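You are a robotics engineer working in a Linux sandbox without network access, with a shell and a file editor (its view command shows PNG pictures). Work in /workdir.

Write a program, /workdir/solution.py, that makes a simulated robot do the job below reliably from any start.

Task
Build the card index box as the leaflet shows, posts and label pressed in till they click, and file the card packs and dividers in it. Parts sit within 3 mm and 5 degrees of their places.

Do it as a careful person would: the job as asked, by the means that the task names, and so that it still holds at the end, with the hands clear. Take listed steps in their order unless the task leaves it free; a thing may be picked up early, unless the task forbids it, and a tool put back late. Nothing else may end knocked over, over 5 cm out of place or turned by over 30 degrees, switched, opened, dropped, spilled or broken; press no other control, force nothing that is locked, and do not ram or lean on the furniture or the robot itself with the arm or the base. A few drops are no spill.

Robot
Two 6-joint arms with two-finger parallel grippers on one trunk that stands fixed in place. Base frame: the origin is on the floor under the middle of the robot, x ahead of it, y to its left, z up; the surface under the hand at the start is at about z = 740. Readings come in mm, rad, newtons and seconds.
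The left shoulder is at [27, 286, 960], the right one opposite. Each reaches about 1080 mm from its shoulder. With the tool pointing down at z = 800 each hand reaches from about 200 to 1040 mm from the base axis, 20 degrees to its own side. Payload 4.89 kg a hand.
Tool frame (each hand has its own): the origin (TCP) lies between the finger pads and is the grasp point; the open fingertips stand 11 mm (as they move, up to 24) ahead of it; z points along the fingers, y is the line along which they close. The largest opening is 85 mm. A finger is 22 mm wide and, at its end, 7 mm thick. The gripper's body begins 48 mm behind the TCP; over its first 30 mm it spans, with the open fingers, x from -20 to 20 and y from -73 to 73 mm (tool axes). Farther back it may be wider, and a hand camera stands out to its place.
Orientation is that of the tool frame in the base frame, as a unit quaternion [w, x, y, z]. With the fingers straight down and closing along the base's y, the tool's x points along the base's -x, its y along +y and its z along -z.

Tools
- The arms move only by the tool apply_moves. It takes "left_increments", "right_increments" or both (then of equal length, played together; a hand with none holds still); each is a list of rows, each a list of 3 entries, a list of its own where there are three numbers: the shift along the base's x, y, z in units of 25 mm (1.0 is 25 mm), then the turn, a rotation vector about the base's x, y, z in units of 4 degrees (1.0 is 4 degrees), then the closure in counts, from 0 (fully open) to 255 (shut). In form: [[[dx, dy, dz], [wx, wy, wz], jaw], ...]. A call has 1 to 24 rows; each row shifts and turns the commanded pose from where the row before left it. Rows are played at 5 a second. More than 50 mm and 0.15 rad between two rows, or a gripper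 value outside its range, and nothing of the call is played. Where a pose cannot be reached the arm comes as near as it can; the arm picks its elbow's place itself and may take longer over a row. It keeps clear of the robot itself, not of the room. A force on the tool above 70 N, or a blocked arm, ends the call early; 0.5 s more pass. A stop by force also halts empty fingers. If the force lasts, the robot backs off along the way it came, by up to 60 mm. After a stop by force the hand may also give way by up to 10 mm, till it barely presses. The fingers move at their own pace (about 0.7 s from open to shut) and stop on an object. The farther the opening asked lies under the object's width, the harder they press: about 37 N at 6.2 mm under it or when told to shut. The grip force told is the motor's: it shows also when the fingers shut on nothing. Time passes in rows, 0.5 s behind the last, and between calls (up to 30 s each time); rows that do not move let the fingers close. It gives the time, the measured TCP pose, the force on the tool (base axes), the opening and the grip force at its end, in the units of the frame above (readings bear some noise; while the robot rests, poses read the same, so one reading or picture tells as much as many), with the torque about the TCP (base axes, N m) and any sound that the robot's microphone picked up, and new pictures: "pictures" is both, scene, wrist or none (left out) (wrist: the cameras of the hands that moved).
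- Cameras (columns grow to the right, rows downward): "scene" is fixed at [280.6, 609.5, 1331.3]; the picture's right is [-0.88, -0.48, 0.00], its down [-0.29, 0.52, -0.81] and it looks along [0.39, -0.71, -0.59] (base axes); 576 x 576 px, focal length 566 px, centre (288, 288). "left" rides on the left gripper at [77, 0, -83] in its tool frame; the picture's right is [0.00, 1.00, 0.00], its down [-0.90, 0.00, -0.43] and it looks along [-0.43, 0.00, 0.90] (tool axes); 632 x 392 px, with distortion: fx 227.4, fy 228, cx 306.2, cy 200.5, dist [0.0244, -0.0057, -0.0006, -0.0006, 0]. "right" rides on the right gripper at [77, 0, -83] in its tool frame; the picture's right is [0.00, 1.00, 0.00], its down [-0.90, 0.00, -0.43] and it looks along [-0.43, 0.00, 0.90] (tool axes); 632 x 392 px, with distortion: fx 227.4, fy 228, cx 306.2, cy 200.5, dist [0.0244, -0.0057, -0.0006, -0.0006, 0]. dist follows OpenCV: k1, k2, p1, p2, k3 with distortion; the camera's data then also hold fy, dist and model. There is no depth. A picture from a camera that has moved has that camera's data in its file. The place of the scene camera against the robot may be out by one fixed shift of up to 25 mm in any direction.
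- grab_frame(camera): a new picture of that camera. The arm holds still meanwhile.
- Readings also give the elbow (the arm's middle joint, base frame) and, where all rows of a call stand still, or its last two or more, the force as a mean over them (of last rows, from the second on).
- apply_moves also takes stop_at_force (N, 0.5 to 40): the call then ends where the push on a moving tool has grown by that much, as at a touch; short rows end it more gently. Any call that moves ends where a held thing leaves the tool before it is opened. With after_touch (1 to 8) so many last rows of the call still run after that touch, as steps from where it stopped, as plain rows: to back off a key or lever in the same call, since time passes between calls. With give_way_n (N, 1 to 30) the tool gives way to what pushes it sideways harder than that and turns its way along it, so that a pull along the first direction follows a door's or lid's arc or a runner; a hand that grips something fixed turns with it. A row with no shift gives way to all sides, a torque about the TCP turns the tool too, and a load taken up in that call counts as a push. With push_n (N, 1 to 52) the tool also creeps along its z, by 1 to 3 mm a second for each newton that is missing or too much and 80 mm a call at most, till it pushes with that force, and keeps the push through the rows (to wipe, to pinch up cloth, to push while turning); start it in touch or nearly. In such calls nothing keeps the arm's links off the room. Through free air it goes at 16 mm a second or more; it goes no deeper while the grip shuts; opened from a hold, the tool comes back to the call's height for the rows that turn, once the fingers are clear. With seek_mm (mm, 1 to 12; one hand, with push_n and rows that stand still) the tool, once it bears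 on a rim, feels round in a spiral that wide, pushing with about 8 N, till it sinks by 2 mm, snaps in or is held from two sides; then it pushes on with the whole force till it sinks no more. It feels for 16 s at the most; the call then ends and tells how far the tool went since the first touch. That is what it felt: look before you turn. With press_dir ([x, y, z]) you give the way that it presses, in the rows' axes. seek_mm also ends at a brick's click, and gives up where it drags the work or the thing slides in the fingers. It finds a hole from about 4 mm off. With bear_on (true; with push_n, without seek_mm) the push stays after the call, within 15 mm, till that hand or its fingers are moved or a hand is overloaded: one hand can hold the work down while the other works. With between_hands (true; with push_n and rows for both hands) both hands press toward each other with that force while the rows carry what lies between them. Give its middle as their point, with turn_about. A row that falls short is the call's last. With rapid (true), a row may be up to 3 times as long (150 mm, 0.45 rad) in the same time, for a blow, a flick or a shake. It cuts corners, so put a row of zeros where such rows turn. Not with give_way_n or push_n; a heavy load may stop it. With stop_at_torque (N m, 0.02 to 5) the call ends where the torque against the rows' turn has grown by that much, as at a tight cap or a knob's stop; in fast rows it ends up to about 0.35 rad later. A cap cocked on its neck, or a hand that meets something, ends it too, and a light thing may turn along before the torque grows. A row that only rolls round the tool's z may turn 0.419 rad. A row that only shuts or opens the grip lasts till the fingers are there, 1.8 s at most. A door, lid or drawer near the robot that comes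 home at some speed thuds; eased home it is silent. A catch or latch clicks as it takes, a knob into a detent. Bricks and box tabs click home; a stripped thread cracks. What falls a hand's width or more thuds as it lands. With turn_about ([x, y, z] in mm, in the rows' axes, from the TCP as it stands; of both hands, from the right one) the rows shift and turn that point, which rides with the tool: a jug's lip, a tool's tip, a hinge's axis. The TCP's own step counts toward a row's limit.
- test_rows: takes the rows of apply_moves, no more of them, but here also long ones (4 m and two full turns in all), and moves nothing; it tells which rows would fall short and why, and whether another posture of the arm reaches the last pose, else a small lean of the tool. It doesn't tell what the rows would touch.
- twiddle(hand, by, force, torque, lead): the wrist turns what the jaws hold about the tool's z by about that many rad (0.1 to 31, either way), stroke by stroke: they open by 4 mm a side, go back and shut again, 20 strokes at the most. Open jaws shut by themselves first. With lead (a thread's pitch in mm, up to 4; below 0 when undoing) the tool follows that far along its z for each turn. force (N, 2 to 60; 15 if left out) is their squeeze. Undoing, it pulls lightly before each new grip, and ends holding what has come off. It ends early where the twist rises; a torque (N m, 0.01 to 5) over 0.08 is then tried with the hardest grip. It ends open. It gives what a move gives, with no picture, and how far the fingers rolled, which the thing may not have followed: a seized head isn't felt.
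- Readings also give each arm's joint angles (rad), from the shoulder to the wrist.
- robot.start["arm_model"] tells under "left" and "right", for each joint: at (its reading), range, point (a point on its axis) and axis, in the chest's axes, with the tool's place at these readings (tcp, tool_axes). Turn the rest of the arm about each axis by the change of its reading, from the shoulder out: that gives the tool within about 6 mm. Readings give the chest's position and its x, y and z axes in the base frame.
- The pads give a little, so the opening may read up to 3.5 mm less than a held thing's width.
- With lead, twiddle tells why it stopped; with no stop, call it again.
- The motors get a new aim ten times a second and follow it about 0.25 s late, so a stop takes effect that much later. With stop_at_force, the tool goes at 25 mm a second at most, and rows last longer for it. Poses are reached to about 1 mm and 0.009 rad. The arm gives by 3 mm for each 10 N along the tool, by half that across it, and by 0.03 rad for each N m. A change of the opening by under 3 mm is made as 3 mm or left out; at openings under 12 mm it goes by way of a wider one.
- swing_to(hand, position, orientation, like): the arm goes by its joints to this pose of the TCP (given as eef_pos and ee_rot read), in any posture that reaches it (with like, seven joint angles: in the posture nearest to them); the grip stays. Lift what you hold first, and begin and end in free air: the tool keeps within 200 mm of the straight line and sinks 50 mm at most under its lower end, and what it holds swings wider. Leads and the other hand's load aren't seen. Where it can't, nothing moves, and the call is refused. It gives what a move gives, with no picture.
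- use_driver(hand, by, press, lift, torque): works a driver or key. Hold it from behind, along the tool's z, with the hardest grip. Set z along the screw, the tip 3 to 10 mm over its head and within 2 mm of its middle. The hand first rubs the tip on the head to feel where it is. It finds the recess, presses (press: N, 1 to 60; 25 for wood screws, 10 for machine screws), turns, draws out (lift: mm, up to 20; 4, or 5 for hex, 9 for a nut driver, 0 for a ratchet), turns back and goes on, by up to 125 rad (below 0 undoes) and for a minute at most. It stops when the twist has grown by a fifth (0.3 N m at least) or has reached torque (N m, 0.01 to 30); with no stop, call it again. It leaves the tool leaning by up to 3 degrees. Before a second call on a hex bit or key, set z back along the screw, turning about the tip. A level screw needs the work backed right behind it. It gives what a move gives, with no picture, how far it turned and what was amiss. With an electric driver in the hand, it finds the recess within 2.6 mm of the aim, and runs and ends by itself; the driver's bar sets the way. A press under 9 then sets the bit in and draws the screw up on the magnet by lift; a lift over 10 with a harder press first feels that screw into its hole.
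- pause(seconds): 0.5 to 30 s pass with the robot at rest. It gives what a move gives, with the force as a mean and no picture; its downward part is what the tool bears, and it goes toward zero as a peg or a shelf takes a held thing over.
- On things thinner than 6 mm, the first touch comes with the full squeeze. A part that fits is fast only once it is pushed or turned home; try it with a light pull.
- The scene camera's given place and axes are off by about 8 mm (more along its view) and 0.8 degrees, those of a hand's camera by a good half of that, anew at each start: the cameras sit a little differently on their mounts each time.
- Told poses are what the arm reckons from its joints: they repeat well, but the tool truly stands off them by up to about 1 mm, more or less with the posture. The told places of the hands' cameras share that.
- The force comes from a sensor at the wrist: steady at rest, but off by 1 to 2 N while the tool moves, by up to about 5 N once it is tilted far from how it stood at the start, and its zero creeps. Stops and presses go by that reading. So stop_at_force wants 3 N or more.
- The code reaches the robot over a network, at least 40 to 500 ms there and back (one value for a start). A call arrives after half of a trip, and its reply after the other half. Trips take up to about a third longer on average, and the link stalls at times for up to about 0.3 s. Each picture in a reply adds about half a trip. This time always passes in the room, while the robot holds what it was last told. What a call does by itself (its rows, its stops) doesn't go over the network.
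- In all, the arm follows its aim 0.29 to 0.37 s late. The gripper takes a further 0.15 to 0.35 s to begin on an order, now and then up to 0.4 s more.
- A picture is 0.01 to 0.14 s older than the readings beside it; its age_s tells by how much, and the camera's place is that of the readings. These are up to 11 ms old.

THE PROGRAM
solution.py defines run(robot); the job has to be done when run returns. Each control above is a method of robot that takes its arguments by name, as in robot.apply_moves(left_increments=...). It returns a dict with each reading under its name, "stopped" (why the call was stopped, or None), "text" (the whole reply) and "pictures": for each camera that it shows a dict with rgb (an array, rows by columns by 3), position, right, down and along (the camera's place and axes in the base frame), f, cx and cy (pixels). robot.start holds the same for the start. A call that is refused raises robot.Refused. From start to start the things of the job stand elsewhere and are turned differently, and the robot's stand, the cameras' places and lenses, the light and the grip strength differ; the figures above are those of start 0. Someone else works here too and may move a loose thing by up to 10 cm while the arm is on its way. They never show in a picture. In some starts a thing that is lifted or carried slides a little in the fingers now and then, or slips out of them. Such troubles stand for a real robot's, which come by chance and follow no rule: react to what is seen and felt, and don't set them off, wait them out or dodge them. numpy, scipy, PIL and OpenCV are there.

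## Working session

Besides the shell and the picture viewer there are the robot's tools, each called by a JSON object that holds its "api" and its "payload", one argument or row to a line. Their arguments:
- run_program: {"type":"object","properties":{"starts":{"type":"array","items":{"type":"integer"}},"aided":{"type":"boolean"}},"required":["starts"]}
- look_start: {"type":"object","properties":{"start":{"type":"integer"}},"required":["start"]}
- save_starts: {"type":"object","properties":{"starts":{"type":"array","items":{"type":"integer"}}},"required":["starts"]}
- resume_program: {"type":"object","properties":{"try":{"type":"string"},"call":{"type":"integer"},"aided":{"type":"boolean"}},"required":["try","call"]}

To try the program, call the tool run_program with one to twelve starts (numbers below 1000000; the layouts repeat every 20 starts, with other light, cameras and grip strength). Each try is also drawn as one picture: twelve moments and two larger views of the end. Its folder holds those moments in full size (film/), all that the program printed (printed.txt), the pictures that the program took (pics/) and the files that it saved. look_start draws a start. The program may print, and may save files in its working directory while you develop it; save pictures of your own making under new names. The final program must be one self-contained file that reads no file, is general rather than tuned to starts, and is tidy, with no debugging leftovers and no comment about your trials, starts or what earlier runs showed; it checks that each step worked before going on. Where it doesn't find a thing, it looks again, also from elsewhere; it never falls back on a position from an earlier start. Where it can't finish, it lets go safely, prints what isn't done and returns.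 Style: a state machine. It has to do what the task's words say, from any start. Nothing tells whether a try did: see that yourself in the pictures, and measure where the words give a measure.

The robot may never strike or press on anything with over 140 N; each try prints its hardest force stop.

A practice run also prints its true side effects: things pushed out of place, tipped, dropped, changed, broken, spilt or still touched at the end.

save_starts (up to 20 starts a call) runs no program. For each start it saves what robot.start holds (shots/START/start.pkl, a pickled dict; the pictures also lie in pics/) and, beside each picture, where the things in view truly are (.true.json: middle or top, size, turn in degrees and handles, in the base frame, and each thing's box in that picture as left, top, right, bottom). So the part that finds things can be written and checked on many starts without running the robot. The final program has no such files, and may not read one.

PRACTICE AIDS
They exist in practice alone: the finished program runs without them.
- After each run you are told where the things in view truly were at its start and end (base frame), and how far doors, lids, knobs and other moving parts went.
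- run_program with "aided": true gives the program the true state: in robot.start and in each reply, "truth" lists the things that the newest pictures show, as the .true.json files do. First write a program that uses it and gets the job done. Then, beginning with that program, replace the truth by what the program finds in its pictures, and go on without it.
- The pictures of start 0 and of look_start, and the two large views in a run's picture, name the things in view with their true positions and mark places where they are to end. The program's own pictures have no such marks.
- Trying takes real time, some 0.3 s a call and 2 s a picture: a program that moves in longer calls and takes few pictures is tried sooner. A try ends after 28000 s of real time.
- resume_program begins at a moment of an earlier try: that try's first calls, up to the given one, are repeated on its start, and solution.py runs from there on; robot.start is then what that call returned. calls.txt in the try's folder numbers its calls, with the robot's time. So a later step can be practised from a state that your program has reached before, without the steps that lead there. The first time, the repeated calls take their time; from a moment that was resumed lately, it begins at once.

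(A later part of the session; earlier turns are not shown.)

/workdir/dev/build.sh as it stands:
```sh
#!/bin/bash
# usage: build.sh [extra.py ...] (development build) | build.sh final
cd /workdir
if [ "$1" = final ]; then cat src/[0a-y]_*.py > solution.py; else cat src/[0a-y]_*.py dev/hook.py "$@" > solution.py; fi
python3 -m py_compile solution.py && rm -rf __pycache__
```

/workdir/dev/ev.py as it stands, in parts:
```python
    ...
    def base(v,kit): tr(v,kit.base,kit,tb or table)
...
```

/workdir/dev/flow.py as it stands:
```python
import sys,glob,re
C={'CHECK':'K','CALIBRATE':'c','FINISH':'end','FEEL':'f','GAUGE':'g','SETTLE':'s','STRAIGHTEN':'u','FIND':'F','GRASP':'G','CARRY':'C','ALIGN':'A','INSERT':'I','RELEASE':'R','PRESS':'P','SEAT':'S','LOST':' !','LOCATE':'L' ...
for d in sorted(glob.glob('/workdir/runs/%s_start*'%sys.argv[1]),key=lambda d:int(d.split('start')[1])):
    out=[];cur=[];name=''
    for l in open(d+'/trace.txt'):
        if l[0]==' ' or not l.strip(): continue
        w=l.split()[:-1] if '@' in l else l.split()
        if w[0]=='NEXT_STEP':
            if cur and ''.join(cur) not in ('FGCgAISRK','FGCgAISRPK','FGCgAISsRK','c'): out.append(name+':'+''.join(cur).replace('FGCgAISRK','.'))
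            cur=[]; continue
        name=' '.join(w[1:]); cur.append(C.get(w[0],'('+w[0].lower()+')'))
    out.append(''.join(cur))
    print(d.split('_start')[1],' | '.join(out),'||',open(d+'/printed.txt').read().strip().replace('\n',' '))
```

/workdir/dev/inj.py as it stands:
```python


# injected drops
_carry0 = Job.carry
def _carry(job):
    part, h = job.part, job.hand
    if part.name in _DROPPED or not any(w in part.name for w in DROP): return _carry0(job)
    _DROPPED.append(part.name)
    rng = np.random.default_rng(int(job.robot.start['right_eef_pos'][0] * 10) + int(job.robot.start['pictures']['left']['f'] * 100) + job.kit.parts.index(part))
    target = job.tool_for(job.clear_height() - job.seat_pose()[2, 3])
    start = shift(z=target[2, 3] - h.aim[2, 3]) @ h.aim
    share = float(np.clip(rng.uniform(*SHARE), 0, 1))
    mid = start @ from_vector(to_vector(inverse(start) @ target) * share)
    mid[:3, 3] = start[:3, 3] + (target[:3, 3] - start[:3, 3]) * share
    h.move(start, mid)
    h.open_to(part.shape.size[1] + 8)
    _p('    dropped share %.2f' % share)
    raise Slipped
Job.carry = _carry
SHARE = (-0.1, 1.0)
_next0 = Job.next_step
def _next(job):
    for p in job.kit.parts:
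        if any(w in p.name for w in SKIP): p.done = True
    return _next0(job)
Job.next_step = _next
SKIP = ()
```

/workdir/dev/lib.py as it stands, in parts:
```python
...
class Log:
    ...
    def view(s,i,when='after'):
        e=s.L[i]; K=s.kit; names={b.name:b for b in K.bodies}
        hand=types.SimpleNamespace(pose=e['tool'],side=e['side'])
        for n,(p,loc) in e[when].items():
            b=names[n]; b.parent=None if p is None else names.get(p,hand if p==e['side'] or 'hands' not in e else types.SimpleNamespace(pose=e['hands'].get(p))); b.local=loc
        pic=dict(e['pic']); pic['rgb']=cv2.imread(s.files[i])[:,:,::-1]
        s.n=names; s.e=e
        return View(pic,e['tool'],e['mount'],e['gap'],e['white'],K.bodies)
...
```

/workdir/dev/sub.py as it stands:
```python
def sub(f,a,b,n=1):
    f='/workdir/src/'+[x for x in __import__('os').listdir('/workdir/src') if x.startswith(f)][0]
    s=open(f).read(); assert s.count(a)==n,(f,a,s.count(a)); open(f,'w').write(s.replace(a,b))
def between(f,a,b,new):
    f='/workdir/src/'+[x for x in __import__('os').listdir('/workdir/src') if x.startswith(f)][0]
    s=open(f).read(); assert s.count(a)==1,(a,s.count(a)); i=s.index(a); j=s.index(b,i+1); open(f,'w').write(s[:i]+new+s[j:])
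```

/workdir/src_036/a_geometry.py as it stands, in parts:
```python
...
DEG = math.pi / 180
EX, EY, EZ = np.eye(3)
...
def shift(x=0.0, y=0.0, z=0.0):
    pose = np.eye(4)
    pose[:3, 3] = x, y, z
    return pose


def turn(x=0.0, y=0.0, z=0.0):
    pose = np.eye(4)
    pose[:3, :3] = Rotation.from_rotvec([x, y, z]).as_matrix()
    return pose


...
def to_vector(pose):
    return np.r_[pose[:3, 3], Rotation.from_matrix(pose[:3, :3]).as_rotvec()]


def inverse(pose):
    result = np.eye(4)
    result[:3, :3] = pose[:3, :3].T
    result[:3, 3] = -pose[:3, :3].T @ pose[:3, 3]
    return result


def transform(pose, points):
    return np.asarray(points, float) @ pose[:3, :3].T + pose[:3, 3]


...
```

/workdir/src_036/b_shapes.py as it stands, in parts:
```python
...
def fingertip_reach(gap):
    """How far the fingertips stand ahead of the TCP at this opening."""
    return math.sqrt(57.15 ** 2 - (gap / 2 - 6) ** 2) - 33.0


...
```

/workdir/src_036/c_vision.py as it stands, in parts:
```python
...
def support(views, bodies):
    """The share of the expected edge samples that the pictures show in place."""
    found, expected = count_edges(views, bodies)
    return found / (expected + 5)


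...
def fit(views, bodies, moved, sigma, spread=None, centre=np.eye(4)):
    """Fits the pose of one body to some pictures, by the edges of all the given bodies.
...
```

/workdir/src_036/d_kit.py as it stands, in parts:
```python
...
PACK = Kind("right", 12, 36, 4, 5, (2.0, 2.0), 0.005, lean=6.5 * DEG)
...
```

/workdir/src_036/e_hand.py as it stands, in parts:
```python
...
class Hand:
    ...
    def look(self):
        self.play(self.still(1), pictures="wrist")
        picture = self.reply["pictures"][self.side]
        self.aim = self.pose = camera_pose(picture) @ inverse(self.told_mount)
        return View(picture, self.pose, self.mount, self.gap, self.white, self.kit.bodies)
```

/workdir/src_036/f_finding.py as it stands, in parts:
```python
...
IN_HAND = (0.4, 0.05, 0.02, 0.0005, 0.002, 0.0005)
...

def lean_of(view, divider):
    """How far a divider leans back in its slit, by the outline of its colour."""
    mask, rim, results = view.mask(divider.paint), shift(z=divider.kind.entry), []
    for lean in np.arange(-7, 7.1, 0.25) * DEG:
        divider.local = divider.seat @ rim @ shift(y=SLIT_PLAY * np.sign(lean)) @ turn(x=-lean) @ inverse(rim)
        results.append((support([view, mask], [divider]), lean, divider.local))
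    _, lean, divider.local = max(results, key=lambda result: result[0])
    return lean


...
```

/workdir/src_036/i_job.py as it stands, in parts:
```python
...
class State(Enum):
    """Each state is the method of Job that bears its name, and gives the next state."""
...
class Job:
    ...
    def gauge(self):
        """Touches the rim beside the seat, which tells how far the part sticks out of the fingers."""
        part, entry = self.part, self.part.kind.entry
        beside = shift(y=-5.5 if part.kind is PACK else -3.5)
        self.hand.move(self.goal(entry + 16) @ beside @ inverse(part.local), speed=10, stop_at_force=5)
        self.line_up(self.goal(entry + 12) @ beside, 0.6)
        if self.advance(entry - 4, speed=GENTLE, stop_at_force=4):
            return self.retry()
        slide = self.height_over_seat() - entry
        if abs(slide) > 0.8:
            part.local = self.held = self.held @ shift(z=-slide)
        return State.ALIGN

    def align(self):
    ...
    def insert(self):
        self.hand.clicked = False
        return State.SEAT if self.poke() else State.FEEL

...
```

```bash
cd /workdir/dev; cat lib.py; cat t25.py; cat show.py; cat t26.py | head -40
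```

```text
import sys,pickle,time,types,glob,numpy as np
sys.path.insert(0,'/workdir/dev'); from draw import *
np.set_printoptions(precision=2,suppress=True,linewidth=200)
S=types.ModuleType('S'); sys.modules['S']=S
exec(compile(''.join(open(f).read() for f in sorted(glob.glob('/workdir/src/[a-y]_*.py'))),'S','exec'),S.__dict__)
globals().update({k:v for k,v in S.__dict__.items() if k[0]!='_'})
def tool(r,h):
    q=r[h+'_ee_rot']; T=shift(*r[h+'_eef_pos']); T[:3,:3]=Rotation.from_quat([*q[1:],q[0]]).as_matrix(); return T
def mount(r,h):
    p=r['pictures'][h]; T=shift(*p['position']); T[:3,:3]=Rotation.from_matrix(np.array([p['right'],p['down'],p['along']]).T).as_matrix(); return inverse(tool(r,h))@T
class Log:
    def __init__(s,run):
        s.run=run if run.startswith('/') else '/workdir/runs/'+run; s.L=pickle.load(open(s.run+'/log.pkl','rb')); s.kit=Kit()
        s.files=[f for f in sorted(glob.glob(s.run+'/pics/*.png'),key=lambda f:int(f.split('/')[-1].split('_')[0])) if not f.split('/')[-1].startswith('000_')]
    def view(s,i,when='after'):
        e=s.L[i]; K=s.kit; names={b.name:b for b in K.bodies}
        hand=types.SimpleNamespace(pose=e['tool'],side=e['side'])
        for n,(p,loc) in e[when].items():
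            b=names[n]; b.parent=None if p is None else names.get(p,hand if p==e['side'] or 'hands' not in e else types.SimpleNamespace(pose=e['hands'].get(p))); b.local=loc
        pic=dict(e['pic']); pic['rgb']=cv2.imread(s.files[i])[:,:,::-1]
        s.n=names; s.e=e
        return View(pic,e['tool'],e['mount'],e['gap'],e['white'],K.bodies)
    def show(s,i,Z=2,crop=None,when='after',only=None):
        v=s.view(i,when); im=overlay(S,v,[b for b in s.kit.bodies if only is None or any(o in b.name for o in only)],Z,crop)
        im=np.ascontiguousarray(im); cv2.putText(im,'%d %s'%(i,s.e['part']),(5,20),0,.7,(255,255,0),2); return im
def restore(run,call,state=None):
    E=[e for e in pickle.load(open('/workdir/runs/%s/states.pkl'%run,'rb')) if e[0]==call and state in (None,e[1])][-1]; d=E[2]
    K=Kit(); H={}
    for s in ('left','right'):
        h=Hand.__new__(Hand); vars(h).update(d['hands'][s]); h.kit=K; H[s]=h
    names={b.name:b for b in K.bodies}; names.update(H)
    for k,(p,loc) in d['kit'].items(): names[k].parent,names[k].local=names.get(p),loc
    for k,v in d['parts'].items(): names[k].done,names[k].last_seen=v
    K.back=d['back']; a=H[d['hand']]; b=H['left' if a.side=='right' else 'right']
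    return K,a,b,names[d['part']],d
def why(K,a,b,part,n=6):
    rows=[]
    for grips in ways_to_hold(part):
        grips=[q for q in grips if (part.pose@q.tool)[2,2]<-math.cos(STEEPEST)]
        if not grips: continue
        T=part.pose@np.array([q.tool for q in grips]); B=hand_boxes(grips[0].width,grips[0].opening)
        own=clearance(T,B,[(part.pose,x) for x in part.shape.boxes]); fl=clearance(T,B,floors(K))
        names=['leaflet']+[o.name for o in K.parts if o.known and o is not part for _ in o.shape.boxes]
        th=np.array([clearance(T,B,[o]) for o in things(K,part)])
        for i,q in enumerate(grips):
            if own[i]>0: rows.append((min(fl[i],th[:,i].min()),fl[i],th[:,i].min(),names[th[:,i].argmin()],q))
    rows.sort(key=lambda r:-r[0]); k=0
    for r in rows:
        q=r[4]; re=a.reaches(part.pose@q.tool); m=meeting(a,b,part,q) is not None
        if k<n or (m and re): print('   fl %.1f th %.1f %s'%r[1:4],'w%d o%d d%d'%(q.width,q.opening,q.depth),np.round(transform(q.tool,[0,0,fingertip_reach(q.width)])),q.tool[:3,2],'roll %.0f'%(a.roll(part.pose@q.tool)/DEG),'reach',re,'meet',m)
        k+=1
        if m and re and k>n: break
import glob,re,collections,numpy as np,sys
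E={'post':8,'label':8,'panel':60,'pack':4,'divider':8}
sup=collections.defaultdict(list)
for d in sorted(glob.glob('/workdir/runs/%s_start*'%(sys.argv[1] if len(sys.argv)>1 else '0[1-3]*'))):
    try: t=open(d+'/trace.txt').read().split('\n')
    except: continue
    cur=''; out=[]; last=None; n=0; held=None
    for l in t+['END']:
        if l and l[0]!=' ':
            if cur.startswith('GAUGE') and last is not None and l.startswith('ALIGN'):
                k=[k for k in E if k in cur][0]; n+=1
                if abs(last-E[k])>1.2: out.append('%s %.1f (%s)'%(cur[6:].split('@')[0],last-E[k],held))
                elif held: sup[k].append(float(held))
            if l.startswith('LOST'): out.append('LOST:%s'%cur.split('@')[0])
            cur=l; last=None
        m=re.match(r'\s+at \[(.*)\]',l)
        if m: last=float(m[1].split()[2])
        m=re.match(r'\s+fit (?!base).* 1 sup (\S+)',l)
        if m and cur.startswith('CARRY'): held=m[1]
    if n>3: print(d.split('/')[-1],n,'; '.join(out))
for k,v in sup.items(): print(k,len(v),np.percentile(v,[0,2,10,50]))
from lib import *
# show.py run i,j,k [Z] [x0,y0,x1,y1]
g=Log(sys.argv[1]); Z=int(sys.argv[3]) if len(sys.argv)>3 else 2
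crop=[int(a) for a in sys.argv[4].split(',')] if len(sys.argv)>4 else None
ims=[g.show(int(i),Z,crop) for i in sys.argv[2].split(',')]
tile(ims,'/workdir/pics/a.png',max(1,min(len(ims),2000//ims[0].shape[1])))
from lib import *
def best(view,d):
    l=lean_of(view,d); top = d.shape.points[d.shape.points[:, 2] >= TAB_FOOT]
    return np.array([view.paint_share(d, top * [1, 0, 1]),l/DEG])
P=[];A=[]
for run in ['031_start13','031_start114','024_start100','024_start103','024_start107','031_start15']:
    g=Log(run)
    for i,e in enumerate(g.L):
        if e['state']=='check' and ('divider' in e['part'] or 'pack' in e['part']):
            v=g.view(i)
            if 'divider' in e['part']:
                d=g.n[e['part']]; d.parent=g.kit.base; r=best(v,d); P.append(r); 
                if r[0]<.85: print('present',run,i,d.name,r)
            for d in g.kit.parts:
                if d.kind is DIVIDER and d.parent is g.kit.panel_rack and d.name!=e['part']:
                    d.parent=g.kit.base; r=best(v,d); A.append(r); d.parent=g.kit.panel_rack; d.local=d.slot
                    if r[0]>.3: print('absent',run,i,d.name,r)
                    break
print(len(P),np.percentile(P,[0,10,50],axis=0)[:,0]); print(len(A),np.percentile(A,[50,90,100],axis=0)[:,0])
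```

```bash
cd /workdir/dev; cat > t28.py <<'EOF'
from lib import *
# free in-hand fit (x, z, pitch) of held packs with the own camera
def free(view,part,hand):
    before=part.local; pinch=inverse(before)@shift(z=fingertip_reach(view.gap)-5); res=[]
    for z,pitch in product((0,5,10),(0,-4,4,-8,8)):
        part.local=before@shift(z=-z)@pinch@turn(y=pitch*DEG)@inverse(pinch)
        res.append((fit([view],[part],part,(3,0.05,3,0.0005,0.05,0.0005),centre=pinch),part.local))
    s,part.local=max(res,key=lambda r:r[0])
    d=inverse(before)@part.local
    foot=[transform(d,[x,0,0]) for x in (-63.5,63.5)]
    return s,np.array([d[0,3],foot[0][2],foot[1][2],to_vector(d)[4]/DEG])
kind=sys.argv[2] if len(sys.argv)>2 else 'pack'
for run in sorted(glob.glob('/workdir/runs/%s_start*'%sys.argv[1])):
    g=Log(run)
    for i,e in enumerate(g.L):
        if e['state'] in('carry','align') and kind in e['part']:
            v=g.view(i,'before'); p=g.n[e['part']]
            s0=support([v],[p]); s,r=free(v,p,None)
            print(run.split('/')[-1],i,e['state'],p.name,'camside %+d'%np.sign(p.local[0,0]),'sup %.2f -> %.2f'%(s0,s),'x, z-, z+, pitch',r)
EOF
python3 t28.py '03[67]'
```

```text
036_start13 53 carry green pack camside +1 sup 0.89 -> 0.92 x, z-, z+, pitch [ 0.22  0.04  0.53 -0.22]
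036_start13 54 align green pack camside +1 sup 0.91 -> 0.92 x, z-, z+, pitch [ 0.2   0.2   0.44 -0.11]
036_start13 63 carry blue pack camside +1 sup 0.88 -> 0.92 x, z-, z+, pitch [ 0.33  0.08  0.74 -0.29]
036_start13 64 align blue pack camside +1 sup 0.92 -> 0.92 x, z-, z+, pitch [ 0.34  0.24  0.61 -0.17]
036_start13 95 carry pink pack camside +1 sup 0.88 -> 0.90 x, z-, z+, pitch [ 0.54  0.17  0.8  -0.28]
036_start13 96 align pink pack camside +1 sup 0.87 -> 0.88 x, z-, z+, pitch [ 0.68 -1.18 -0.12 -0.48]
036_start15 58 carry green pack camside +1 sup 0.89 -> 0.90 x, z-, z+, pitch [ 0.28 -0.06  0.1  -0.07]
036_start15 59 align green pack camside +1 sup 0.93 -> 0.93 x, z-, z+, pitch [-0.15  0.1  -0.12  0.1 ]
036_start15 70 carry blue pack camside +1 sup 0.80 -> 0.93 x, z-, z+, pitch [ 0.55  0.29  0.37 -0.04]
036_start15 71 align blue pack camside +1 sup 0.93 -> 0.93 x, z-, z+, pitch [-0.08  0.43  0.1   0.15]
036_start15 86 carry pink pack camside +1 sup 0.75 -> 0.77 x, z-, z+, pitch [ 0.33  0.2   0.37 -0.08]
036_start15 87 align pink pack camside +1 sup 0.90 -> 0.88 x, z-, z+, pitch [-0.05  1.14  0.44  0.32]
036_start2 53 carry green pack camside -1 sup 0.78 -> 0.90 x, z-, z+, pitch [-0.64  0.46 -0.18  0.29]
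036_start2 54 align green pack camside -1 sup 0.88 -> 0.91 x, z-, z+, pitch [-0.14  0.27  0.39 -0.05]
036_start2 65 carry blue pack camside -1 sup 0.53 -> 0.94 x, z-, z+, pitch [-0.11 -4.75 -5.18  0.19]
036_start2 66 align blue pack camside -1 sup 0.93 -> 0.93 x, z-, z+, pitch [ 0.07 -0.14  0.06 -0.09]
036_start2 75 carry pink pack camside -1 sup 0.46 -> 0.89 x, z-, z+, pitch [ 4.49 -7.97  0.8  -3.96]
036_start2 76 align pink pack camside -1 sup 0.36 -> 0.89 x, z-, z+, pitch [ 4.14 -0.48  7.78 -3.73]
037_start200 53 carry green pack camside +1 sup 0.69 -> 0.84 x, z-, z+, pitch [ 0.3  -2.29 -1.32 -0.44]
037_start200 54 align green pack camside +1 sup 0.89 -> 0.90 x, z-, z+, pitch [-3.17  3.69 -1.56  2.37]
037_start200 65 carry blue pack camside +1 sup 0.78 -> 0.79 x, z-, z+, pitch [ 4.94 -5.28  3.19 -3.82]
037_start200 66 align blue pack camside +1 sup 0.88 -> 0.89 x, z-, z+, pitch [ 0.01  0.23  0.25 -0.01]
037_start200 83 carry pink pack camside -1 sup 0.40 -> 0.86 x, z-, z+, pitch [ 4.42 -6.86  0.39 -3.27]
037_start200 84 align pink pack camside -1 sup 0.34 -> 0.89 x, z-, z+, pitch [ 3.91  0.37  6.94 -2.96]
037_start203 53 carry green pack camside +1 sup 0.45 -> 0.72 x, z-, z+, pitch [ 4.07 -1.79  4.38 -2.78]
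037_start203 54 align green pack camside +1 sup 0.75 -> 0.89 x, z-, z+, pitch [ 0.15 -0.54  0.06 -0.27]
037_start203 67 carry blue pack camside +1 sup 0.69 -> 0.90 x, z-, z+, pitch [-0.08 -0.51  0.15 -0.3 ]
037_start203 68 align blue pack camside +1 sup 0.79 -> 0.89 x, z-, z+, pitch [-0.23  0.21 -0.1   0.14]
037_start203 78 carry pink pack camside +1 sup 0.51 -> 0.60 x, z-, z+, pitch [ 6.95 -7.88  1.81 -4.38]
037_start203 79 align pink pack camside +1 sup 0.72 -> 0.78 x, z-, z+, pitch [-3.76  6.72 -1.1   3.53]
037_start207 54 carry green pack camside +1 sup 0.78 -> 0.83 x, z-, z+, pitch [-0.21 -0.27  0.08 -0.16]
037_start207 55 align green pack camside +1 sup 0.93 -> 0.94 x, z-, z+, pitch [ 0.09 -0.55 -0.06 -0.22]
037_start207 65 carry blue pack camside +1 sup 0.87 -> 0.91 x, z-, z+, pitch [-0.33 -0.53 -0.23 -0.13]
037_start207 66 align blue pack camside +1 sup 0.94 -> 0.94 x, z-, z+, pitch [-0.12 -0.33 -0.27 -0.03]
037_start207 76 carry pink pack camside +1 sup 0.67 -> 0.92 x, z-, z+, pitch [ 2.52 -4.95  0.64 -2.52]
037_start207 77 align pink pack camside +1 sup 0.64 -> 0.90 x, z-, z+, pitch [ 1.84  0.67  3.98 -1.49]
037_start209 53 carry green pack camside +1 sup 0.53 -> 0.76 x, z-, z+, pitch [-0.77 -0.13 -0.2   0.03]
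037_start209 54 align green pack camside +1 sup 0.85 -> 0.91 x, z-, z+, pitch [-0.11 -0.12 -0.2   0.04]
037_start209 64 carry blue pack camside +1 sup 0.56 -> 0.88 x, z-, z+, pitch [-0.83 -0.35 -0.21 -0.06]
037_start209 65 align blue pack camside +1 sup 0.89 -> 0.93 x, z-, z+, pitch [-0.08 -0.2  -0.07 -0.06]
037_start209 75 carry pink pack camside +1 sup 0.86 -> 0.89 x, z-, z+, pitch [-0.34  0.17  0.08  0.04]
037_start209 76 align pink pack camside +1 sup 0.88 -> 0.91 x, z-, z+, pitch [ 1.19 -1.    0.57 -0.71]
037_start212 53 carry green pack camside -1 sup 0.53 -> 0.91 x, z-, z+, pitch [0.38 1.14 0.33 0.37]
037_start212 54 align green pack camside -1 sup 0.62 -> 0.94 x, z-, z+, pitch [0.05 1.   0.76 0.11]
037_start212 66 carry blue pack camside -1 sup 0.45 -> 0.75 x, z-, z+, pitch [0.23 0.97 0.28 0.31]
037_start212 67 align blue pack camside -1 sup 0.65 -> 0.94 x, z-, z+, pitch [-0.11  0.95  0.73  0.1 ]
037_start212 77 carry pink pack camside -1 sup 0.40 -> 0.85 x, z-, z+, pitch [-1.11  2.69  0.95  0.79]
037_start212 78 align pink pack camside -1 sup 0.59 -> 0.93 x, z-, z+, pitch [-0.34  1.    0.98  0.01]
037_start216 53 carry green pack camside +1 sup 0.76 -> 0.88 x, z-, z+, pitch [ 0.44 -0.61 -0.25 -0.16]
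037_start216 54 align green pack camside +1 sup 0.93 -> 0.93 x, z-, z+, pitch [-0.04 -0.45 -0.16 -0.13]
037_start216 70 carry blue pack camside +1 sup 0.81 -> 0.91 x, z-, z+, pitch [ 0.23 -0.47 -0.32 -0.07]
037_start216 71 align blue pack camside +1 sup 0.90 -> 0.92 x, z-, z+, pitch [-0.14 -0.38 -0.37 -0.  ]
037_start216 81 carry pink pack camside +1 sup 0.81 -> 0.90 x, z-, z+, pitch [ 1.01 -0.33  0.54 -0.39]
037_start216 82 align pink pack camside +1 sup 0.92 -> 0.90 x, z-, z+, pitch [-0.38  1.88  0.04  0.83]
```

```bash
cd /workdir/dev; cat > /tmp/e2.py <<'EOF'
import sys; sys.path.insert(0,'/workdir/dev')
from sub import *
sub('f_','''def lean_of(view, divider):''','''def fit_sag(view, part, slide):
    """Fits a held part whose lowest corner has slid this far: straight down, or by turning between the pads."""
    before, results = part.local, []
    pinch = shift(part.grip_x, 0, part.shape.size[2] - part.kind.depth / 2)
    ends = np.outer((-0.5, 0.5), EX * part.shape.size[0])
    for pitch in np.arange(-9, 9.1, 0.5):
        turned = pinch @ turn(y=pitch * DEG) @ inverse(pinch)
        straight = slide + transform(turned, ends)[:, 2].min()
        if straight > -1:
            part.local = before @ shift(z=-straight) @ turned
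            results.append((fit([view], [part], part, IN_HAND, centre=pinch) - 0.01 * abs(pitch), part.local))
    part.local = max(results, key=lambda result: result[0])[1]


def lean_of(view, divider):''')
sub('i_','''        if abs(slide) > 0.8:
            part.local = self.held = self.held @ shift(z=-slide)
        return State.ALIGN
''','''        if part.kind is PACK and slide > 1.2:
            part.local = self.held
            fit_sag(self.hand.look(), part, slide)
            self.held = part.local
        elif abs(slide) > 0.8:
            part.local = self.held = self.held @ shift(z=-slide)
        return State.ALIGN
''')
EOF
python3 /tmp/e2.py; cat > t29.py <<'EOF'
from lib import *
for run,i,sl in (('036_start2',65,4.6),('036_start2',75,6.8),('037_start200',83,6.5),('037_start207',76,3.7),('037_start200',53,1.3),('037_start203',78,1.3),('037_start203',53,1.3)):
    g=Log(run); v=g.view(i,'before'); p=g.n[g.e['part']]; b=p.local; fit_sag(v,p,sl); d=inverse(b)@p.local
    print(run,p.name,sl,'sup %.2f'%support([v],[p]),d[0,3].round(1),[transform(d,[x,0,0])[2].round(1) for x in(-63.5,63.5)],round(to_vector(d)[4]/DEG,1))
EOF
python3 t29.py; grep -n "^GAUGE\|^CARRY\|^FIND" ../runs/037_start216/trace.txt | awk '{print $0}' | tr '\n' ';'
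```

```text
036_start2 blue pack 4.6 sup 0.94 -0.1 [np.float64(-4.6), np.float64(-4.6)] 0.0
036_start2 pink pack 6.8 sup 0.80 3.6 [np.float64(-6.9), np.float64(-0.1)] -3.1
037_start200 pink pack 6.5 sup 0.88 4.4 [np.float64(-6.5), np.float64(1.3)] -3.5
037_start207 pink pack 3.7 sup 0.91 2.5 [np.float64(-3.8), np.float64(0.7)] -2.0
037_start200 green pack 1.3 sup 0.83 0.2 [np.float64(-1.3), np.float64(-1.3)] -0.0
037_start203 pink pack 1.3 sup 0.58 0.0 [np.float64(-1.4), np.float64(-1.3)] -0.0
037_start203 green pack 1.3 sup 0.68 0.3 [np.float64(-1.3), np.float64(-1.3)] -0.0
114:FIND post 1 @34;127:CARRY post 1 @40;134:GAUGE post 1 @42;186:FIND post 2 @65;199:CARRY post 2 @71;206:GAUGE post 2 @73;258:FIND post 3 @96;271:CARRY post 3 @102;278:GAUGE post 3 @104;330:FIND post 4 @127;343:CARRY post 4 @133;350:GAUGE post 4 @135;399:FIND label holder @155;412:CARRY label holder @161;419:GAUGE label holder @163;465:FIND back panel @182;478:CARRY back panel @188;485:GAUGE back panel @190;529:FIND front panel @208;542:CARRY front panel @214;549:GAUGE front panel @216;594:FIND left panel @235;607:CARRY left panel @241;614:GAUGE left panel @243;658:FIND right panel @261;671:CARRY right panel @267;678:GAUGE right panel @269;718:FIND green pack @283;731:CARRY green pack @289;738:GAUGE green pack @291;788:FIND green divider @312;801:CARRY green divider @318;808:GAUGE green divider @320;880:FIND blue pack @356;918:FIND blue pack @368;929:CARRY blue pack @374;936:GAUGE blue pack @376;982:FIND blue divider @393;995:CARRY blue divider @399;1002:GAUGE blue divider @401;1079:FIND pink pack @442;1092:CARRY pink pack @448;1099:GAUGE pink pack @450;1148:FIND red divider @470;1161:CARRY red divider @476;1168:GAUGE red divider @478;
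```

```bash
cd /workdir; cat > dev/m.py <<'EOF'
_RESUME=('037_start216', 283); _CAP=1100; DROP=('pack','divider'); SHARE=(0.8,1.3)
EOF
dev/build.sh dev/inj.py dev/m.py
```

```text
(no output)
```

{"api": "resume_program", "payload": {
  "try": "037_start216",
  "call": 283
}}

```text
start 216: the program ran to its end; ended at 902 s after 95 calls; force stops 0; side effects: none; picture: runs/038_start216/film.png
truly, at the start (base frame, mm): index box base middle [665.0, 19.0, 748.0], turned -88.0 degrees; long box panel middle [530.0, 255.0, 775.0], turned -90.0 degrees; short box panel middle [572.0, 255.0, 775.0], turned -90.0 degrees; long box panel middle [614.0, 255.0, 775.0], turned -90.0 degrees; short box panel middle [656.0, 255.0, 775.0], turned -90.0 degrees; red divider middle [695.0, 255.0, 795.0], turned -90.0 degrees; blue divider middle [737.0, 255.0, 795.0], turned -90.0 degrees; green divider middle [779.0, 255.0, 795.0], turned -90.0 degrees; pink card pack middle [769.0, -215.0, 784.0], turned -90.0 degrees; blue card pack middle [675.0, -320.0, 778.0], turned -178.0 degrees; green card pack middle [657.0, -215.0, 784.0], turned -90.0 degrees; grooved corner post middle [595.0, -149.0, 780.0], turned -90.0 degrees; grooved corner post middle [595.0, -193.0, 780.0], turned -90.0 degrees; grooved corner post middle [595.0, -237.0, 780.0], turned -90.0 degrees; grooved corner post middle [595.0, -281.0, 780.0], turned -90.0 degrees; brass label holder middle [537.0, -215.0, 763.0], turned -90.0 degrees
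truly, at the end (base frame, mm): index box base middle [664.0, 18.0, 748.0], turned -88.0 degrees; long box panel middle [733.0, 21.0, 785.0], turned -88.0 degrees; short box panel middle [669.0, 93.0, 785.0], turned 2.0 degrees; long box panel middle [609.0, 16.0, 785.0], turned -88.0 degrees; short box panel middle [674.0, -57.0, 785.0], turned -178.0 degrees; red divider middle [695.0, 255.0, 795.0], turned -90.0 degrees; blue divider middle [737.0, 255.0, 795.0], turned -90.0 degrees; green divider middle [794.0, 61.0, 753.0], turned -88.0 degrees; pink card pack middle [769.0, -215.0, 784.0], turned -90.0 degrees; blue card pack middle [675.0, -320.0, 778.0], turned -178.0 degrees; green card pack middle [711.0, 21.0, 790.0], turned -88.0 degrees; grooved corner post middle [731.0, 95.0, 782.0], turned -88.0 degrees; grooved corner post middle [736.0, -54.0, 782.0], turned -88.0 degrees; grooved corner post middle [607.0, 91.0, 782.0], turned -88.0 degrees; grooved corner post middle [612.0, -59.0, 782.0], turned -88.0 degrees; brass label holder middle [589.0, 16.0, 765.0], turned -88.0 degrees
Cannot go on: the green divider lies where it cannot be taken.
Not done: green divider, blue pack, blue divider, pink pack, red divider.
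cpu 58 s, 378 calls, 21 looks
```

```bash
cd /workdir; python3 dev/flow.py 038; grep -v "  fit " runs/038_start216/trace.txt | cut -c1-190 | grep -v "^   #.* 1  \[" | head -150
```

```text
216 green pack:cFG !LpwCgAISsRK | FG !Lpd(give_up)end || Cannot go on: the green divider lies where it cannot be taken. Not done: green divider, blue pack, blue divider, pink pack, red divider. cpu 58 s, 378 calls, 21 looks
CALIBRATE  @0
FIND green pack @283
   #284 t652 r 18  [ 606.4 -179.3  879.4] e [-1.3   0.29  0.5 ] F [0.  0.1 0.8] T [0.   0.01 0.02] gap 36.0 0.0  
    look 0
    present green pack find True 0.97 0.70
GRASP green pack @285
   #286 t656 r 3  [ 657.7 -214.7  878.6] e [-0.34 -0.51 -0.22] F [-0.5  0.6  0.6] T [-0.1  -0.06  0.01] gap 36.0 0.0  
   #287 t658 r 9 {'stop_at_force': 8} [ 657.8 -214.7  833.8] e [-0.24 -0.51 -0.02] F [ 0.2 -0.2  0.1] T [0.03 0.05 0.  ] gap 36.0 0.0  
   #288 t661 r 4  [ 657.8 -214.7  834. ] e [-0.24 -0.51  0.18] F [0.  0.  0.3] T [0.01 0.04 0.  ] gap 22.1 40.4  
   #289 t662 r 4  [ 657.8 -214.9  853.5] e [-0.24 -0.71 -0.32] F [ 0.3  0.  -1.9] T [ 0.    0.07 -0.01] gap 22.1 40.3  
   #290 t665 r 9  [687.  -10.2 935.1] e [-1.09 -0.76 -0.01] F [-0.5 -0.1 -1.6] T [ 0.   -0.06  0.  ] gap 22.1 40.6  
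   #291 t668 r 4  [687.3 -10.3 934.9] e [-0.79 -0.86 -0.21] F [-0.4 -0.5  0.2] T [ 0.06 -0.03  0.  ] gap 30.5 0.0  
    dropped share 0.88
LOST green pack @291
   #292 t669 l 5  [ 601.   419.2 1169.9] e [ 1.  -0.8 -0.1] F [-1.4  0.1  0.4] T [-0.03 -0.17  0.01] gap 19.9 0.0  
   #293 t671 r 5  [682.9 -10.6 984.8] e [-0.21 -0.99 -0.06] F [-0.4  0.1 -0.3] T [-0.02 -0.03  0.  ] gap 30.5 0.0  
   #294 t673 l 2  [ 601.1  419.3 1120.4] e [ 1.1 -0.7  0.4] F [-1.8 -0.5  0.1] T [ 0.07 -0.22  0.03] gap 19.9 0.1  
LOCATE green pack @294
   #295 t677 r 16  [754.1 -13.4 955.5] e [-0.41 -1.39  0.25] F [ 0.   0.2 -0.2] T [0.01 0.   0.  ] gap 84.7 0.1  
    look 1
   #297 t680 r 4  [676.5 -11.8 962.9] e [-0.63  0.21  0.08] F [ 0.8 -0.3  0.1] T [0.05 0.13 0.01] gap 84.7 0.1  
    look 2
   #299 t683 r 4  [720.4 -92.4 943.9] e [-0.42  0.47 -0.28] F [-0.8  0.3  0.1] T [ 0.   -0.07 -0.03] gap 84.7 0.0  
    look 3
   #301 t687 r 7  [713.6  64.2 946.7] e [-0.4   0.67  0.29] F [ 0.8 -0.4  0.3] T [ 0.05  0.1  -0.07] gap 84.7 0.1  
    look 4
    located (array([693.09,   0.52, 822.01]), array([-0.56,  0.  ,  0.83]), 'sup 0.98')
PICK_UP green pack @302
    plan USE o34 d12 tip [ 0.  0. 64.] tilt 34 clr 82.3 22.8 at [691.58  28.41 863.39]
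   #303 t703 r 19  [690.1  55.2 904. ] e [ 0.03 -1.15 -0.83] F [ 1.8 -0.8 -0.1] T [ 0.05  0.23 -0.15] gap 34.1 0.0  
   #304 t705 r 3  [690.2  55.3 904.3] e [ 0.13 -1.05 -0.53] F [ 1.8 -0.9  0.1] T [ 0.07  0.24 -0.15] gap 34.1 0.0  
   #305 t706 r 3 {'stop_at_force': 6} [690.6  39.6 881.3] e [-0.32 -1.1  -0.33] F [ 1.7 -1.2  0.4] T [ 0.12  0.21 -0.11] gap 34.1 0.0  
   #308 t712 r 13 {'stop_at_force': 4} [692.5  26.2 861.2] e [ 0.51 -1.83 -0.26] F [ 1.4 -0.8  0.3] T [ 0.08  0.19 -0.11] gap 34.1 0.0  
   #310 t716 r 4  [692.6  26.5 861.3] e [ 0.62 -1.61 -0.28] F [ 1.3 -0.5  0.1] T [ 0.04  0.17 -0.11] gap 22.1 40.6  
   #311 t718 r 7 {'stop_at_force': 10} [692.6  27.2 886.5] e [ 0.62 -0.91 -0.08] F [ 1.5 -1.3 -1.9] T [ 0.12  0.18 -0.12] gap 22.1 40.3  
   #312 t720 r 3  [692.6  27.2 886.5] e [ 0.62 -0.91 -0.08] F [ 1.7 -1.2 -1.8] T [ 0.14  0.22 -0.14] gap 22.1 39.9  
SHOW green pack @312
   #313 t725 r 21  [440.4 -36.9 934.9] e [ 0.4  -1.59 -0.41] F [-1.3  0.5 -1.9] T [-0.02 -0.1  -0.09] gap 22.1 40.1  
   #314 t729 l 14  [440.8 101.3 936.5] e [ 1.03 -0.52  0.16] F [-3.3 -0.5 -0.7] T [-0.04 -0.31  0.38] gap 84.7 0.1  
    look 5
   #316 t732 l 2  [440.3  66.4 971.9] e [ 0.44 -0.06  0.21] F [-2.9  0.  -1.8] T [-0.18 -0.25  0.33] gap 84.7 0.0  
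    look 6
   #318 t734 l 2  [ 440.1   30.7 1007.1] e [ 0.16 -0.4   0.06] F [-2.9 -0.3 -1.3] T [-0.11 -0.26  0.33] gap 84.7 0.1  
    look 7
    in hand True sup 0.91 [0.3  0.28 0.17 0.55 0.27 0.04]
   #320 t741 l 15  [ 599.6  420.6 1120.7] e [-0.4  0.6  0.7] F [-1.  -0.6 -0.3] T [ 0.08 -0.12  0.02] gap 84.7 0.0  
CARRY green pack @320
   #321 t746 r 19  [694.   16.9 931.3] e [ 0.5  -1.   -1.04] F [-0.1 -0.2 -1.5] T [ 0.01  0.01 -0.01] gap 22.1 40.3  
    look 8
GAUGE green pack @322
   #323 t751 r 8 {'stop_at_force': 5} [696.4  18.2 857.4] e [ 0.52 -1.08  0.17] F [-0.2 -0.2 -0.6] T [ 0.02 -0.01  0.01] gap 22.1 39.9  
   #324 t752 r 2  [695.8  19.8 853.3] e [ 0.21 -0.76  0.21] F [ 0.   0.3 -0.8] T [-0.04  0.05  0.  ] gap 22.1 39.7  
    at [-0.39 -7.03 15.35  6.48 -0.11 -0.24]
   #325 t758 r 22 {'stop_at_force': 4} [697.9  19.1 841.2] e [ 0.57 -1.49  3.36] F [-0.5 -0.2  0.3] T [-0.01 -0.01  0.03] gap 22.1 40.2 stopped in row 22 (right hand): touch; the commanded p
    at [-0.1  -4.95  3.25  6.48  0.22 -0.24]
ALIGN green pack @325
   #326 t759 r 2  [702.   20.1 849.7] e [-0.25  0.59 -0.2 ] F [ 0.  -0.2 -1.1] T [ 0.02  0.03 -0.01] gap 22.1 40.4  
    look 9
  -> off seat [-0.51 -0.71 13.26  6.62 -0.42  0.28]
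INSERT green pack @327
   #328 t762 r 2  [703.1  19.7 843.7] e [ 0.38 -0.37 -0.22] F [ 0.  0. -1.] T [0.01 0.04 0.01] gap 22.1 40.2  
   #329 t763 r 2  [703.3  19.3 844. ] e [ 0.75 -0.54 -0.14] F [-0.3  0.  -0.9] T [ 0.   -0.02 -0.01] gap 22.1 40.4  
   #330 t764 r 2  [702.4  18.9 844.4] e [ 0.06 -0.96  0.35] F [ 0.2 -0.1 -0.9] T [0.01 0.06 0.02] gap 22.1 40.0  
   #331 t766 r 2  [703.7  19.7 843.6] e [ 0.68 -0.61  0.03] F [-0.2 -0.1 -1. ] T [ 0.01 -0.01  0.  ] gap 22.1 40.3  
   #332 t767 r 2  [702.9  19.4 843.7] e [ 0.38 -0.65 -0.18] F [ 0.  -0.1 -1.4] T [0.03 0.05 0.02] gap 22.1 39.9  
   #333 t768 r 2  [703.1  19.1 844.4] e [ 0.28 -1.02  0.31] F [ 0.4  0.  -1.4] T [0.   0.11 0.  ] gap 22.1 39.7  
    at [ 0.38 -0.    6.47  6.32  0.02  0.25]
   #334 t772 r 12 {'stop_at_force': 5} [704.   19.4 837.1] e [ 0.3  -0.75  0.93] F [ 0.1 -1.3  2.4] T [0.06 0.05 0.01] gap 22.1 40.1  
    at [-0.13  0.91 -0.83  6.32  0.18  0.25]
SEAT green pack @334
    at [-0.13  0.91 -0.83  6.32  0.18  0.25]
   #335 t773 r 2 {'stop_at_force': 7} [704.5  19.8 837. ] e [ 0.67 -0.36  2.  ] F [-1.3 -0.8  4.4] T [0.39 0.18 0.12] gap 22.1 40.6  
    at [-0.38  1.06 -0.92  6.07  0.11  0.41]
SETTLE green pack @335
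    look 10
   #337 t776 r 3  [702.8  19.6 837. ] e [ 0.98 -0.65 -1.23] F [ 2.7 -0.2  2.3] T [-0.02 -0.18  0.05] gap 22.1 39.9  
   #338 t778 r 2  [702.4  19.8 837.1] e [ 1.57 -1.1  -2.36] F [ 3.4 -1.1  0.9] T [ 0.04 -0.19  0.07] gap 22.1 40.5  
   #339 t779 r 2  [701.1  20.2 837.6] e [ 0.85 -1.14 -2.99] F [ 4.4 -1.2 -0.4] T [-0.03 -0.22  0.03] gap 22.1 40.5  
RELEASE green pack @340
   #341 t782 r 4  [701.4  20.4 837.9] e [ 0.44 -0.99 -3.32] F [0.4 0.2 0.5] T [-0.01  0.04  0.  ] gap 26.4 0.3  
   #342 t784 r 4  [698.7  20.4 856.1] e [-0.22 -1.06 -3.  ] F [0.  0.5 0.3] T [-0.06  0.02 -0.01] gap 26.4 0.0  
  -> off seat [0. 0. 0. 0. 0. 0.]
CHECK green pack @342
   #343 t786 r 8  [663.7 -17.8 882. ] e [-0.17 -0.74 -2.9 ] F [0.3 0.  0.5] T [0.02 0.05 0.01] gap 36.5 0.0  
    look 11
    present green pack check True 0.94 0.70
  -> off seat [0. 0. 0. 0. 0. 0.]
NEXT_STEP green pack @344
   #345 t793 r 18  [ 599.2 -419.5 1120.6] e [-0.8  0.5  0.6] F [ 0.5  1.1 -0.3] T [-0.14  0.08  0.  ] gap 36.5 0.1  
FIND green divider @345
   #346 t798 l 17  [731.1 219.7 898.2] e [-0.21 -0.11 -0.7 ] F [-0.7 -0.7  0.6] T [ 0.08 -0.08  0.05] gap 28.3 0.1  
    look 12
    present green divider find True 0.93 1.00
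GRASP green divider @347
   #348 t801 l 3  [781.4 213.6 899.6] e [0.33 0.79 0.76] F [-1.3 -1.7  0.2] T [ 0.2  -0.17  0.03] gap 28.3 0.1  
   #349 t804 l 9 {'stop_at_force': 8} [781.4 213.5 854.7] e [0.33 0.69 0.86] F [-1.  -0.8  1. ] T [ 0.11 -0.12  0.05] gap 28.3 0.0  
   #350 t806 l 4  [781.3 213.5 854.6] e [0.23 0.69 0.76] F [-1.2 -0.9  0.8] T [ 0.12 -0.11  0.07] gap 1.9 34.4  
   #351 t808 l 4  [781.2 213.7 874. ] e [0.13 0.89 0.16] F [-0.9 -1.2  0.3] T [ 0.15 -0.12  0.02] gap 1.9 34.1  
   #352 t810 l 9  [703.7 -14.2 979.1] e [ 0.46 -0.38  0.42] F [-0.4 -0.5  0.6] T [ 0.02 -0.05  0.02] gap 1.9 34.7  
   #353 t812 l 4  [703.8 -13.9 979.5] e [ 0.56 -0.08  0.82] F [-0.7 -0.6  0.3] T [ 0.08 -0.07  0.02] gap 10.1 0.1  
    dropped share 0.91
LOST green divider @353
   #354 t814 r 5  [ 599.4 -419.5 1171. ] e [-0.6  0.5  1. ] F [ 0.3  0.2 -0.3] T [-0.02  0.06 -0.03] gap 36.5 0.1  
   #355 t816 l 5  [ 703.6  -17.2 1029.2] e [0.24 0.63 0.68] F [-0.8 -0.9  0. ] T [ 0.11 -0.1   0.01] gap 10.1 0.1  
   #356 t817 r 2  [ 599.7 -419.6 1120.5] e [-0.3  0.4  0.5] F [0.  0.4 0.3] T [-0.03  0.    0.  ] gap 36.5 0.1  
LOCATE green divider @356
   #357 t822 l 16  [763.8  37.1 959.3] e [0.83 0.45 0.81] F [ 0.6 -0.4  1.6] T [0.04 0.07 0.01] gap 85.2 0.0  
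    look 13
   #359 t825 l 4  [683.9  36.7 967.2] e [-0.28  0.05  0.37] F [-1.9 -0.8 -0.7] T [ 0.11 -0.26  0.07] gap 85.2 0.1  
    look 14
   #361 t829 l 4  [729.6 -45.5 949.2] e [1.05 0.45 0.1 ] F [ 0.  -0.5  1.3] T [-0.03  0.01  0.  ] gap 85.2 0.2  
    look 15
   #363 t834 l 8  [728.8 119.3 948.7] e [0.17 0.24 0.48] F [-2.2 -0.3  0.1] T [ 0.03 -0.27  0.15] gap 85.2 0.2  
    look 16
    located (array([801.79,  60.75, 753.42]), array([ 0.06,  0.96, -0.27]), 'sup 0.97')
   #365 t859 l 9  [816.4  75.4 957.9] e [ 0.28 -0.07 -0.59] F [-0.6 -0.6  1.3] T [ 0.07 -0.1  -0.01] gap 85.2 0.1  
    look 17
   #367 t862 l 4  [769.4  62.  966.7] e [ 0.15  0.17 -0.13] F [-2.  -0.6 -0.1] T [ 0.08 -0.25  0.05] gap 85.2 0.0  
    look 18
   #369 t865 l 4  [772.3   9.3 950.1] e [0.31 0.7  1.  ] F [-0.2 -0.8  1.4] T [ 0.02 -0.01  0.02] gap 85.2 0.1  
    look 19
   #371 t869 l 8  [813.8 143.8 948.3] e [ 0.1  -0.45  0.08] F [-1.4 -1.1 -0.1] T [ 0.12 -0.16  0.11] gap 85.2 0.0  
    look 20
    located (array([801.64,  60.7 , 753.7 ]), array([ 0.06,  0.96, -0.26]), 'sup 0.98')
PICK_UP green divider @372
    plan none
DRAG green divider @372
GIVE_UP green divider @372
   #373 t893 l 5  [815.6 164.4 993.6] e [0.01 0.13 0.13] F [-1.5 -0.4  0.2] T [ 0.05 -0.16  0.1 ] gap 85.2 0.1  
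   #374 t896 l 12  [ 599.7  420.4 1120.9] e [-0.3  0.4  0.9] F [-1.4 -0.4  0.8] T [ 0.04 -0.17  0.02] gap 85.2 0.0  
   #375 t898 r 5  [ 599.5 -419.6 1170.9] e [-0.5  0.4  0.9] F [0.  0.1 0.2] T [ 0.01  0.02 -0.03] gap 36.5 0.0  
   #376 t900 r 2  [ 598.9 -419.8 1119.9] e [-1.1  0.2 -0.1] F [-0.1  0.9 -0.4] T [-0.11  0.01  0.01] gap 36.5 0.1  
FINISH green divider @376
```

```bash
cd /workdir/dev; python3 show.py 038_start216 1,2,17,18 1
```

```text
(no output)
```

View /workdir/pics/a.png

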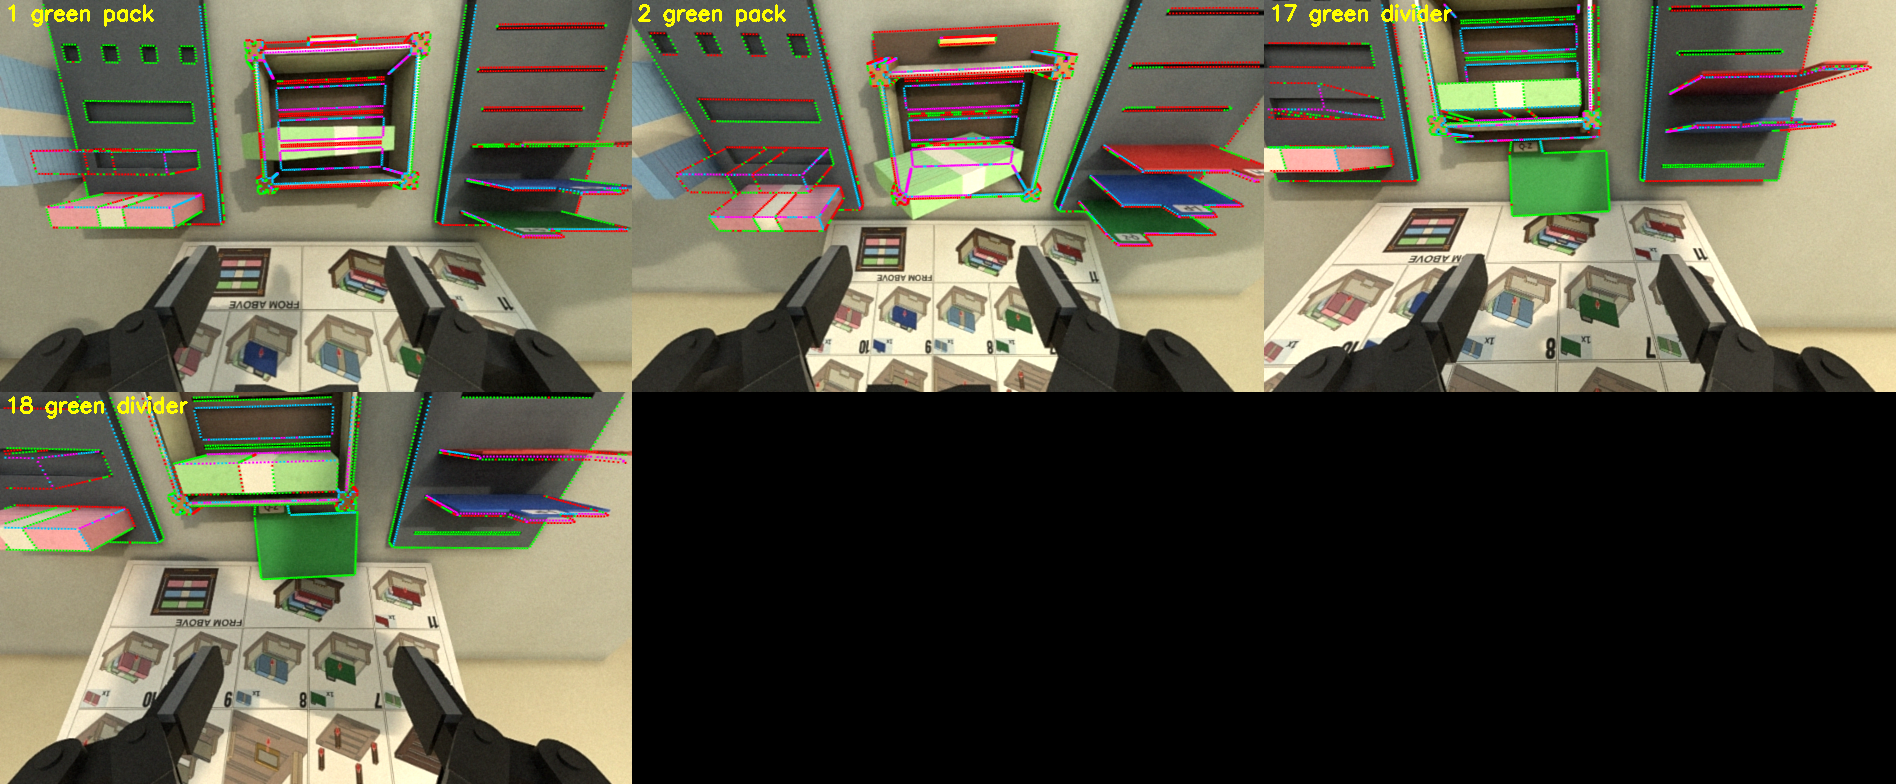

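```bash
cd /workdir; python3 - <<'EOF'
s=open('dev/inj.py').read()
s=s.replace("+ job.kit.parts.index(part))","+ job.kit.parts.index(part) + 100 * SEED)").replace("SHARE = (-0.1, 1.0)","SHARE = (-0.1, 1.0); SEED = 0")
s+='''
_give0 = Job.give_up
def _give(job):
    _give0(job); p = job.part; p.done = True; job.visits.clear()
    inside = p.known and np.all(np.abs(transform(inverse(job.base.pose), transform(p.pose, p.shape.middle))[:2]) < 100)
    print('GAVE UP', p.name, 'inside' if inside else 'outside')
    return State.FINISH if inside else State.NEXT_STEP
Job.give_up = _give
_str0 = Job.straighten
Job.straighten = lambda job: State.NEXT_STEP if NOSTRAIGHT else _str0(job)
_rev0 = Job.review
Job.review = lambda job: State.FINISH if NOSTRAIGHT else _rev0(job)
NOSTRAIGHT = True
'''
open('dev/inj.py','w').write(s)
EOF
cat > dev/m.py <<'EOF'
_RESUME=('037_start216', 283); _CAP=1100; DROP=('pack','divider'); SHARE=(0.6,1.3); SEED=1
EOF
dev/build.sh dev/inj.py dev/m.py
```

```text
(no output)
```

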